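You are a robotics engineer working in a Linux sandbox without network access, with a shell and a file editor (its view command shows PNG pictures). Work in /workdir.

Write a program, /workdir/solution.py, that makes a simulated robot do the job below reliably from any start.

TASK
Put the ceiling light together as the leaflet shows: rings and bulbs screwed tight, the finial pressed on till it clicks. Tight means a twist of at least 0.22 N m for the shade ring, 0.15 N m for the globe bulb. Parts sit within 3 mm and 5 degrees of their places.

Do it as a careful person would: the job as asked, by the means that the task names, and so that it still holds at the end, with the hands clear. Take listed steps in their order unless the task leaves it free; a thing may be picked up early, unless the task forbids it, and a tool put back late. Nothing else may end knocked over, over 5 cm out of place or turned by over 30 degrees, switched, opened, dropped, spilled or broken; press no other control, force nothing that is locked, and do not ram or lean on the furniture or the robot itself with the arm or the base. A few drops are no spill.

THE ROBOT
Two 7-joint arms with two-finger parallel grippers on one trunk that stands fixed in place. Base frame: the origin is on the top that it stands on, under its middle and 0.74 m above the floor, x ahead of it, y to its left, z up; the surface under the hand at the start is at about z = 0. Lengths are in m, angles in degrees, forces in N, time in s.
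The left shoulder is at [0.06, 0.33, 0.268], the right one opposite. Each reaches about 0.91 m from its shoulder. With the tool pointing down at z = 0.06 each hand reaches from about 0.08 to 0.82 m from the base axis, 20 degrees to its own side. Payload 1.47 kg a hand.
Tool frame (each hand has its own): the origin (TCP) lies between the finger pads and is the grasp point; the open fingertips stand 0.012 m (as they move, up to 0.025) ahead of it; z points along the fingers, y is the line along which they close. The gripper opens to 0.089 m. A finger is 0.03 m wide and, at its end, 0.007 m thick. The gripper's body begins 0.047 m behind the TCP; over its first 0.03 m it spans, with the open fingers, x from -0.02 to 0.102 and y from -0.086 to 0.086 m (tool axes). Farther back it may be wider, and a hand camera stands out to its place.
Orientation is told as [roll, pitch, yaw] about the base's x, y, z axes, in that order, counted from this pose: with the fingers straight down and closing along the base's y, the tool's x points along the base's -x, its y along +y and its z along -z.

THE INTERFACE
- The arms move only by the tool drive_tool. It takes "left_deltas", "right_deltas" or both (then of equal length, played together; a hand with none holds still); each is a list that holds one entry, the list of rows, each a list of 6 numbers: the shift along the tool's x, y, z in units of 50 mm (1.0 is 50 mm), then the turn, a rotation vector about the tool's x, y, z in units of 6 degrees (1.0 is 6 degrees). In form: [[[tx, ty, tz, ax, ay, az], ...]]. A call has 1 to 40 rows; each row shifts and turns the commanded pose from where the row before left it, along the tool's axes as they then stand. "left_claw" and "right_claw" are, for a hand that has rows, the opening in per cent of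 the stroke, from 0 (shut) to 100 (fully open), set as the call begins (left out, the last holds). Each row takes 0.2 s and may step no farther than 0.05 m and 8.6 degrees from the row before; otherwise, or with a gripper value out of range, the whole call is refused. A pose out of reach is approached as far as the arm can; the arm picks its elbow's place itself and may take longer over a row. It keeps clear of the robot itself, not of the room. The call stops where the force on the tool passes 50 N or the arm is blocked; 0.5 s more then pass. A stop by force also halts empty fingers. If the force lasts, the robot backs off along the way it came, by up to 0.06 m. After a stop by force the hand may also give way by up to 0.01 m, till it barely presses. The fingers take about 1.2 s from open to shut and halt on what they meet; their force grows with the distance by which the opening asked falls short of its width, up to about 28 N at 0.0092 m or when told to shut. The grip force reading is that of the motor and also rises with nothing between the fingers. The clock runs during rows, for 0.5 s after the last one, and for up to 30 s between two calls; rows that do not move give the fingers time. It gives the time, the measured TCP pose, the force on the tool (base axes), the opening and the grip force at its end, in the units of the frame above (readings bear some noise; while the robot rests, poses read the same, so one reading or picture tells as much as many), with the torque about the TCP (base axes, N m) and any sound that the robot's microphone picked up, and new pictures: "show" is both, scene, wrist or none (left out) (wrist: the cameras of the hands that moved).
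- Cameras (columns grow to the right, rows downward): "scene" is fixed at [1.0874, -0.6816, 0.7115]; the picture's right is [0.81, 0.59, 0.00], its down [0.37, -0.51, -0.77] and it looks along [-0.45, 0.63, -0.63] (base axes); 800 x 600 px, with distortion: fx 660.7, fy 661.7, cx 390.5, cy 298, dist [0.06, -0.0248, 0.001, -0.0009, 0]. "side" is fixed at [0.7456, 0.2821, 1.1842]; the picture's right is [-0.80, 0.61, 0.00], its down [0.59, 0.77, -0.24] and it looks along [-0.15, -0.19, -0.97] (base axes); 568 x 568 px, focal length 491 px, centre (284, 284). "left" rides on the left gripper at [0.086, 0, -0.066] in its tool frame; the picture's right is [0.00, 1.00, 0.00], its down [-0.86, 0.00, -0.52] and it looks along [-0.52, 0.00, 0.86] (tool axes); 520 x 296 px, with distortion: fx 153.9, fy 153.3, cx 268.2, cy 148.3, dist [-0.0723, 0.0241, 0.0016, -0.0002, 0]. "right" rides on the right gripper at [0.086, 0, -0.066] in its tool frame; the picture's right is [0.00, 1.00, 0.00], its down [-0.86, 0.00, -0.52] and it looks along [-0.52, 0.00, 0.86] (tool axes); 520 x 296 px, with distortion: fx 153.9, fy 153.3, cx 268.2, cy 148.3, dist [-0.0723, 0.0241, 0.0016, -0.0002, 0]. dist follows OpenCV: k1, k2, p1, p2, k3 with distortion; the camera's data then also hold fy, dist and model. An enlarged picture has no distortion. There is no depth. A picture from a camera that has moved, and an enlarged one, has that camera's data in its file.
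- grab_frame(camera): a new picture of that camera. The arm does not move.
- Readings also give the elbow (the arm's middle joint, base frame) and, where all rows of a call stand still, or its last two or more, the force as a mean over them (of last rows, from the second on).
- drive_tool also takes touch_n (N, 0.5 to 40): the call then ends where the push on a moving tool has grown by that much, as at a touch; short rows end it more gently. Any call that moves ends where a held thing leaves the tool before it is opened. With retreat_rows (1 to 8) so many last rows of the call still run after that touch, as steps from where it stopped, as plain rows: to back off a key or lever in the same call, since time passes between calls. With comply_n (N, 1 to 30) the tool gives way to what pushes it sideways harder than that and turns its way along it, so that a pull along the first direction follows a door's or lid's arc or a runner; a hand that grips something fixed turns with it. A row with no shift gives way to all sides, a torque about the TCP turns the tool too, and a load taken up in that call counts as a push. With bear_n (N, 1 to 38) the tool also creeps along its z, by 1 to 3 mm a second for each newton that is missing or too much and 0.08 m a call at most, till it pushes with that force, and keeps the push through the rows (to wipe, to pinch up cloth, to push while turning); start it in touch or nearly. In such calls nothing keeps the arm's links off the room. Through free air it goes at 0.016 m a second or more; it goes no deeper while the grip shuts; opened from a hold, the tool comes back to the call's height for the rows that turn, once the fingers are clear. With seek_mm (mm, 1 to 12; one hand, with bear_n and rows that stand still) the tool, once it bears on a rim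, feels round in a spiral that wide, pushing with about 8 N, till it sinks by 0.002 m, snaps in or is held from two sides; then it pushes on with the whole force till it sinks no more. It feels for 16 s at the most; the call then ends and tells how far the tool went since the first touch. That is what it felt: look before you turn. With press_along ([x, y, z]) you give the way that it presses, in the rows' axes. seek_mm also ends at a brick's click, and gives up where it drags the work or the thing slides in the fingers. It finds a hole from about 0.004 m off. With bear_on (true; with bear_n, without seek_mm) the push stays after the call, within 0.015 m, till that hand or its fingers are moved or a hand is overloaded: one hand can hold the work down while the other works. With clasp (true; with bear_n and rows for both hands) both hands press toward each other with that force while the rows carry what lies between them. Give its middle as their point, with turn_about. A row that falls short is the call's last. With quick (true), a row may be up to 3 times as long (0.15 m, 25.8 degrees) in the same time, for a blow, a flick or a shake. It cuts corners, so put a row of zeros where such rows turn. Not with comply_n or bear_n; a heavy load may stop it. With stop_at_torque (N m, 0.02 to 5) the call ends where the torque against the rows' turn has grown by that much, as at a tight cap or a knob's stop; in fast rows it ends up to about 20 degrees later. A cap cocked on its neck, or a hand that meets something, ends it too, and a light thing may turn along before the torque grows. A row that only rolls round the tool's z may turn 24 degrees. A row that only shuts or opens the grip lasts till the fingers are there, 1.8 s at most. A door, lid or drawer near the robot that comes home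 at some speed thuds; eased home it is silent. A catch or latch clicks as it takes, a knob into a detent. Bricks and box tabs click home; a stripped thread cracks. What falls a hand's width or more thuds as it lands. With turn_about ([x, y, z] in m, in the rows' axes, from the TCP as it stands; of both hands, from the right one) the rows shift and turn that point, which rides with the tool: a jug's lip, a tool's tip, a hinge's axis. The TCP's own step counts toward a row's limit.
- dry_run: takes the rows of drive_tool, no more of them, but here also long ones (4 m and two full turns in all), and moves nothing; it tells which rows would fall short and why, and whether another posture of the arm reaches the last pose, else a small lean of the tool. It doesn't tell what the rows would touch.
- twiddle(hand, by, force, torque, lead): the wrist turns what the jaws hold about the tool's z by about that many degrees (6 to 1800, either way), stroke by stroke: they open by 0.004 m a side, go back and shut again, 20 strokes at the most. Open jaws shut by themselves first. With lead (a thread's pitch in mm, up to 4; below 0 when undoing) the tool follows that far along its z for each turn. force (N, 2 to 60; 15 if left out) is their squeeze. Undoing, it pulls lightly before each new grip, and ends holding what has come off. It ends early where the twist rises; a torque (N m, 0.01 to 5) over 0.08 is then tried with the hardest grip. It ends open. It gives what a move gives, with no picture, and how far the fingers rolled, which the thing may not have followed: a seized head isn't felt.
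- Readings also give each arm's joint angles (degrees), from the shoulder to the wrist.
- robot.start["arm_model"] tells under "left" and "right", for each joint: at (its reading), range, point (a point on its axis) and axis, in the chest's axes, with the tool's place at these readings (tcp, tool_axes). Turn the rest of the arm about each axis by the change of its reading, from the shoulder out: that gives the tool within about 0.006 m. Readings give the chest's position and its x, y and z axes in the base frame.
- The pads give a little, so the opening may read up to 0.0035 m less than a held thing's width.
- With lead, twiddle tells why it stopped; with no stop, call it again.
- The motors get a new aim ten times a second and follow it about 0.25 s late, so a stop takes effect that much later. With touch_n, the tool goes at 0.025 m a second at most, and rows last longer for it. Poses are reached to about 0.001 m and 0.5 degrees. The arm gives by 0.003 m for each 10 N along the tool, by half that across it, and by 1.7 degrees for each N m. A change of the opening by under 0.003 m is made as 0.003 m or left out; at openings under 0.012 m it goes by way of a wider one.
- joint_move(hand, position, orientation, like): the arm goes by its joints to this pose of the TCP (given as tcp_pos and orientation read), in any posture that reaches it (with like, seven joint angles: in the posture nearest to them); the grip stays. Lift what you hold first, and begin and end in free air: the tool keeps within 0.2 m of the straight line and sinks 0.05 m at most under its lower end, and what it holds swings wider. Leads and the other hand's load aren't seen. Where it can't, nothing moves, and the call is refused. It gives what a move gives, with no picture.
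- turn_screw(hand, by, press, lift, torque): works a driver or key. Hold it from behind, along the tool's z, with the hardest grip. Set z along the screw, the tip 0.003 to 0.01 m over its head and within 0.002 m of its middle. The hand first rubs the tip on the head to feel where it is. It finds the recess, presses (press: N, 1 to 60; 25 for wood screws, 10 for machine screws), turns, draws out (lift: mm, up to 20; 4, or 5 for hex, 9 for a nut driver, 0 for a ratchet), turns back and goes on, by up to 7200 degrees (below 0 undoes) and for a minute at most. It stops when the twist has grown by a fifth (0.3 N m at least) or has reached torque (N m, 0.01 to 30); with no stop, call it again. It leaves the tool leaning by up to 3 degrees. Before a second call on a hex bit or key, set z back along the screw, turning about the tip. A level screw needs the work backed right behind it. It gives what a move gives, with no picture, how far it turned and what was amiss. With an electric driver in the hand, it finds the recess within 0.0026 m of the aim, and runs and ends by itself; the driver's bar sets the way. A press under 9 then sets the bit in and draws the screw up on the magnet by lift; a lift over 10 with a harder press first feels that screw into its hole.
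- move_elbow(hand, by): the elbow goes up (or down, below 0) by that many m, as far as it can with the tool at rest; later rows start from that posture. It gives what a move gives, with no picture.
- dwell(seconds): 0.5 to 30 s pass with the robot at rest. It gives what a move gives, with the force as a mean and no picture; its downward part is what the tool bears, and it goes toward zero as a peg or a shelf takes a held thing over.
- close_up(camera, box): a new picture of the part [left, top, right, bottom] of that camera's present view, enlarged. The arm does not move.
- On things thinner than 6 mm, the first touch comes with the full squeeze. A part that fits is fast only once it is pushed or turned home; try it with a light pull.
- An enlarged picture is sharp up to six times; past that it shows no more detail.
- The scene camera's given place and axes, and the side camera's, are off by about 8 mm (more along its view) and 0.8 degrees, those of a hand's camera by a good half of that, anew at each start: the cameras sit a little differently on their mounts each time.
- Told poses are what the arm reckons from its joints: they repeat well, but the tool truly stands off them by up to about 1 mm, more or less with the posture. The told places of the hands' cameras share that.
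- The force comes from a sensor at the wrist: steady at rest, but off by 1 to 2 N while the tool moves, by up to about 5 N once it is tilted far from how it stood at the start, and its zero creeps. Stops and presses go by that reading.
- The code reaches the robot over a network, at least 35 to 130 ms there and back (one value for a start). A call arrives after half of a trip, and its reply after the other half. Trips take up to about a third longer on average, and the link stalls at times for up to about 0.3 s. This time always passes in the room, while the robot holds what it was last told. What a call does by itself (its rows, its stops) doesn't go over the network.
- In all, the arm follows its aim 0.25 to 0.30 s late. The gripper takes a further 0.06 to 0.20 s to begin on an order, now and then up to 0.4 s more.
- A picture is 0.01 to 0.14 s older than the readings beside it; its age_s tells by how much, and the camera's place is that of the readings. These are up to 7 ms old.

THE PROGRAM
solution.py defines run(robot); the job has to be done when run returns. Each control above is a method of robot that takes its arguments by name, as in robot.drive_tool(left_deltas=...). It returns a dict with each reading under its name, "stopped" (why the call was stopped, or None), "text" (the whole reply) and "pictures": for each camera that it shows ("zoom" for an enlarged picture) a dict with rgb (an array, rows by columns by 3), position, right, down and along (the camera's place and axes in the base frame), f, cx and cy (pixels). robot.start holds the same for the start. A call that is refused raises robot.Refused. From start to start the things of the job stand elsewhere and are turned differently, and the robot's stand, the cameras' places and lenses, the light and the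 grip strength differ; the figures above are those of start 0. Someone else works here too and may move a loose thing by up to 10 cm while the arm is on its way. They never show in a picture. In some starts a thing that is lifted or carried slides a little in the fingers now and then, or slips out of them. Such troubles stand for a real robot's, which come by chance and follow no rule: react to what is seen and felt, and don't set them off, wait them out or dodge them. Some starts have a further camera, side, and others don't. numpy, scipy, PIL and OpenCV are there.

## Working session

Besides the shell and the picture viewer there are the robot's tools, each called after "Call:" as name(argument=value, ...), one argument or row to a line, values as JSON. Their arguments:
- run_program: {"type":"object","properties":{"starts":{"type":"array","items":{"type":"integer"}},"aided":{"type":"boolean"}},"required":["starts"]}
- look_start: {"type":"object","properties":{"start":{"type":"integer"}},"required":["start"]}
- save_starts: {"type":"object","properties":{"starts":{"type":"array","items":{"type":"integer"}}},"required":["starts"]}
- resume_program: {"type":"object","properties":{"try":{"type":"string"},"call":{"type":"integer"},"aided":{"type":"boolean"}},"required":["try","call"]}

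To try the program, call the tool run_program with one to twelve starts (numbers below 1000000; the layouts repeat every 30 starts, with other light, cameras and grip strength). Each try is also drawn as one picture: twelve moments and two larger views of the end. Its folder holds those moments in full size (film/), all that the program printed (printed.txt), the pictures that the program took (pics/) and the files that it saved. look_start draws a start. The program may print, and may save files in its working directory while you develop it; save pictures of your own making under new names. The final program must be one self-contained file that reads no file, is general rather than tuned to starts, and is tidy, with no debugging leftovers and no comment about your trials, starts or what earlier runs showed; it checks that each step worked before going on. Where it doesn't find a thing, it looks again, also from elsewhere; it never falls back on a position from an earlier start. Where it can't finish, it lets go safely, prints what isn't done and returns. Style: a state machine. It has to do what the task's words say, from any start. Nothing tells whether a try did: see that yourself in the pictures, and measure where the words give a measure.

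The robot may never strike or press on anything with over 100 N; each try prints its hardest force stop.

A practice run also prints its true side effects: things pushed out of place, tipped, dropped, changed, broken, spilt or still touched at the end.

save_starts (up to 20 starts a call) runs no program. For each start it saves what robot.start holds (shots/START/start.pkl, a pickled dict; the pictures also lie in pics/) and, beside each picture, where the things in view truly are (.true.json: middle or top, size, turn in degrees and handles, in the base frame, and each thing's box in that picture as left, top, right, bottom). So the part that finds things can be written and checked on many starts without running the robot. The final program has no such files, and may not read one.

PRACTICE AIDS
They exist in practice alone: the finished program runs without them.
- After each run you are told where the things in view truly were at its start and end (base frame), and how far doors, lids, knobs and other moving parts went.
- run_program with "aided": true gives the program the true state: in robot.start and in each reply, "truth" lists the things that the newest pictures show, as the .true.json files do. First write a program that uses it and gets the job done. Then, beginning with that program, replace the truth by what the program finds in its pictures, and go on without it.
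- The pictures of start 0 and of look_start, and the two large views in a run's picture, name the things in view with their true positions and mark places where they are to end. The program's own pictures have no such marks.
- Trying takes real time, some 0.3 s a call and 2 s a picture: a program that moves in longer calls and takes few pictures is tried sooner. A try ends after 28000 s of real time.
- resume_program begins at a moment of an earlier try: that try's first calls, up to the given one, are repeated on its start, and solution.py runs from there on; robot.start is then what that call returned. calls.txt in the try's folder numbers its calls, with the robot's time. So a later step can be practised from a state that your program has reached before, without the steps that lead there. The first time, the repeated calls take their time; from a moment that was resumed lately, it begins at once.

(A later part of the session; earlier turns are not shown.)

View /workdir/tmp/a.png

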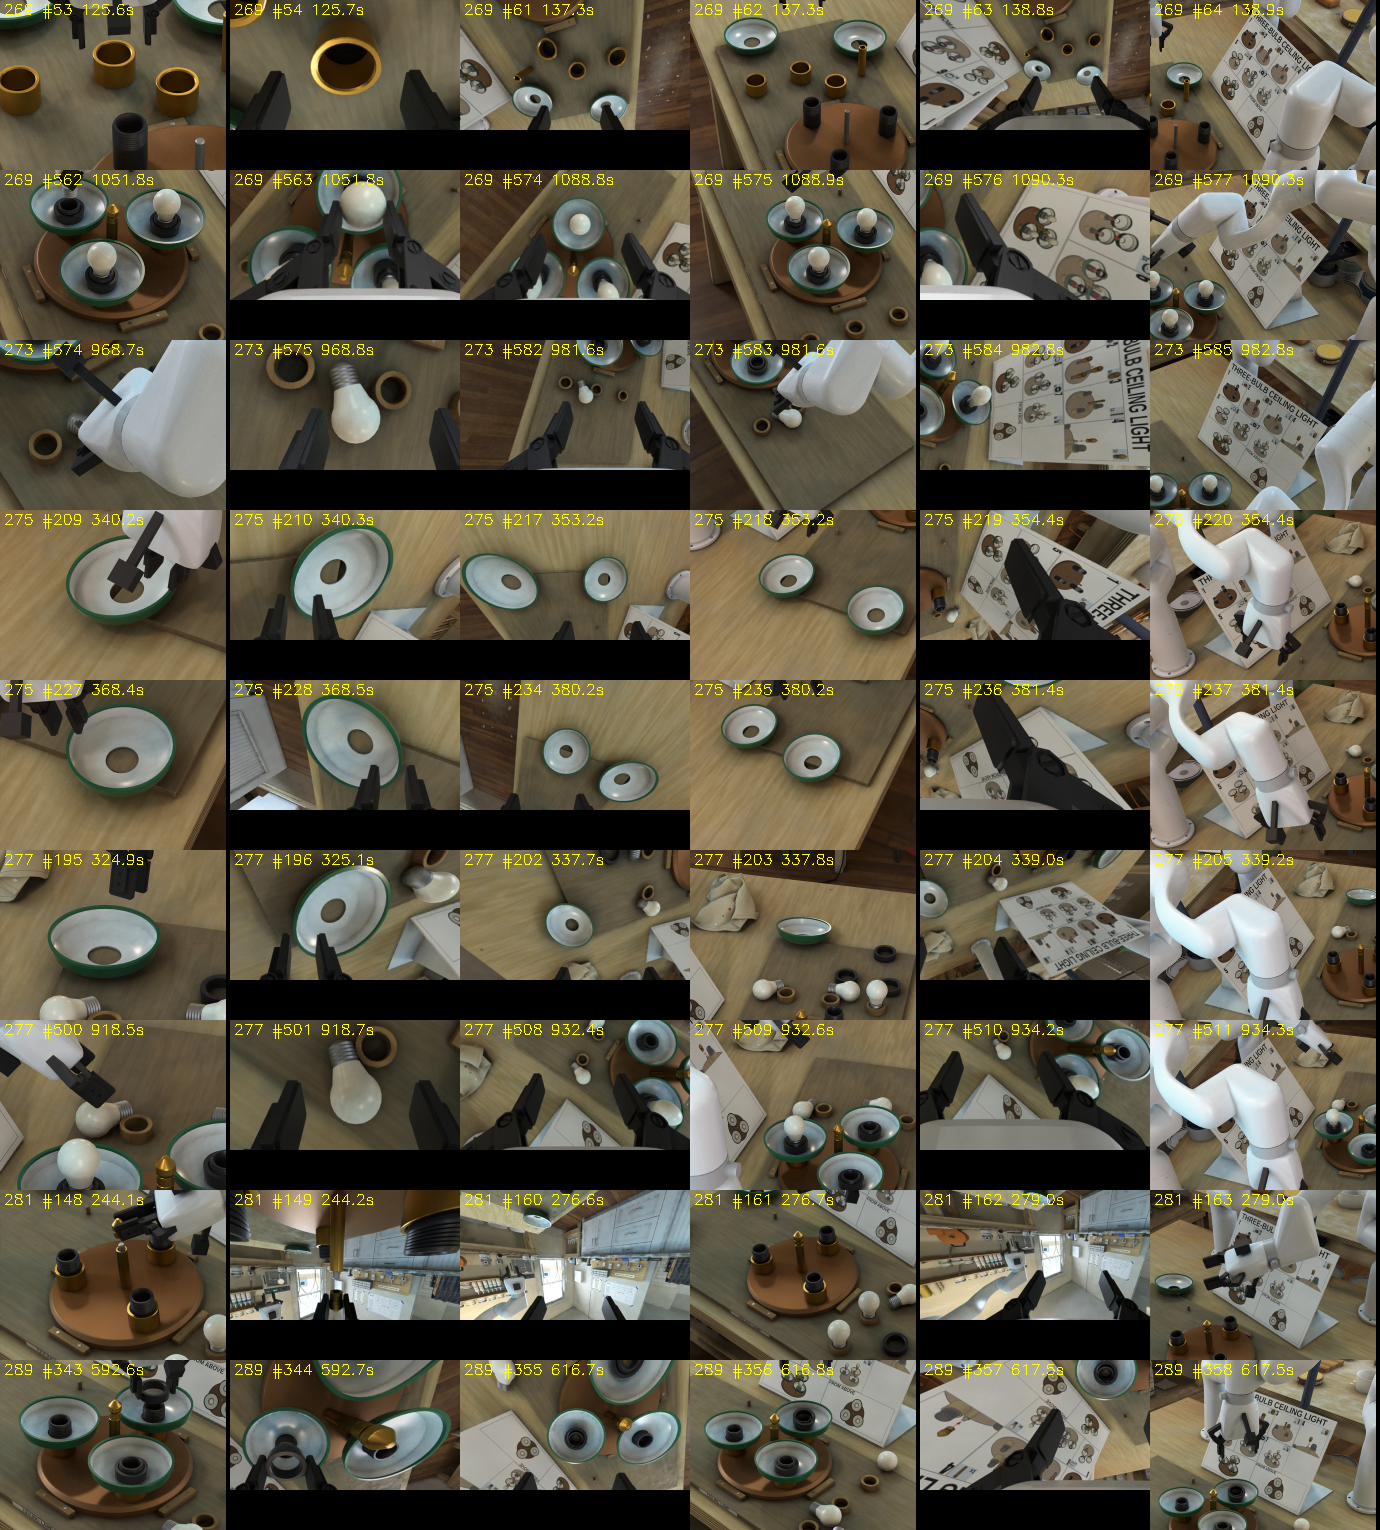

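```bash
cd /workdir; md5sum solution.py runs/049_start260/solution.py runs/051_start289/solution.py; grep -c "development trace" solution.py; grep -n -E "open\(|pickle|truth|np\.load|imread|imwrite" solution.py; python3 -m py_compile solution.py && echo compiles
```

```text
2b0c01d195e64e1dfbd1431e88788e21  solution.py
2b0c01d195e64e1dfbd1431e88788e21  runs/049_start260/solution.py
2b0c01d195e64e1dfbd1431e88788e21  runs/051_start289/solution.py
0
compiles
```

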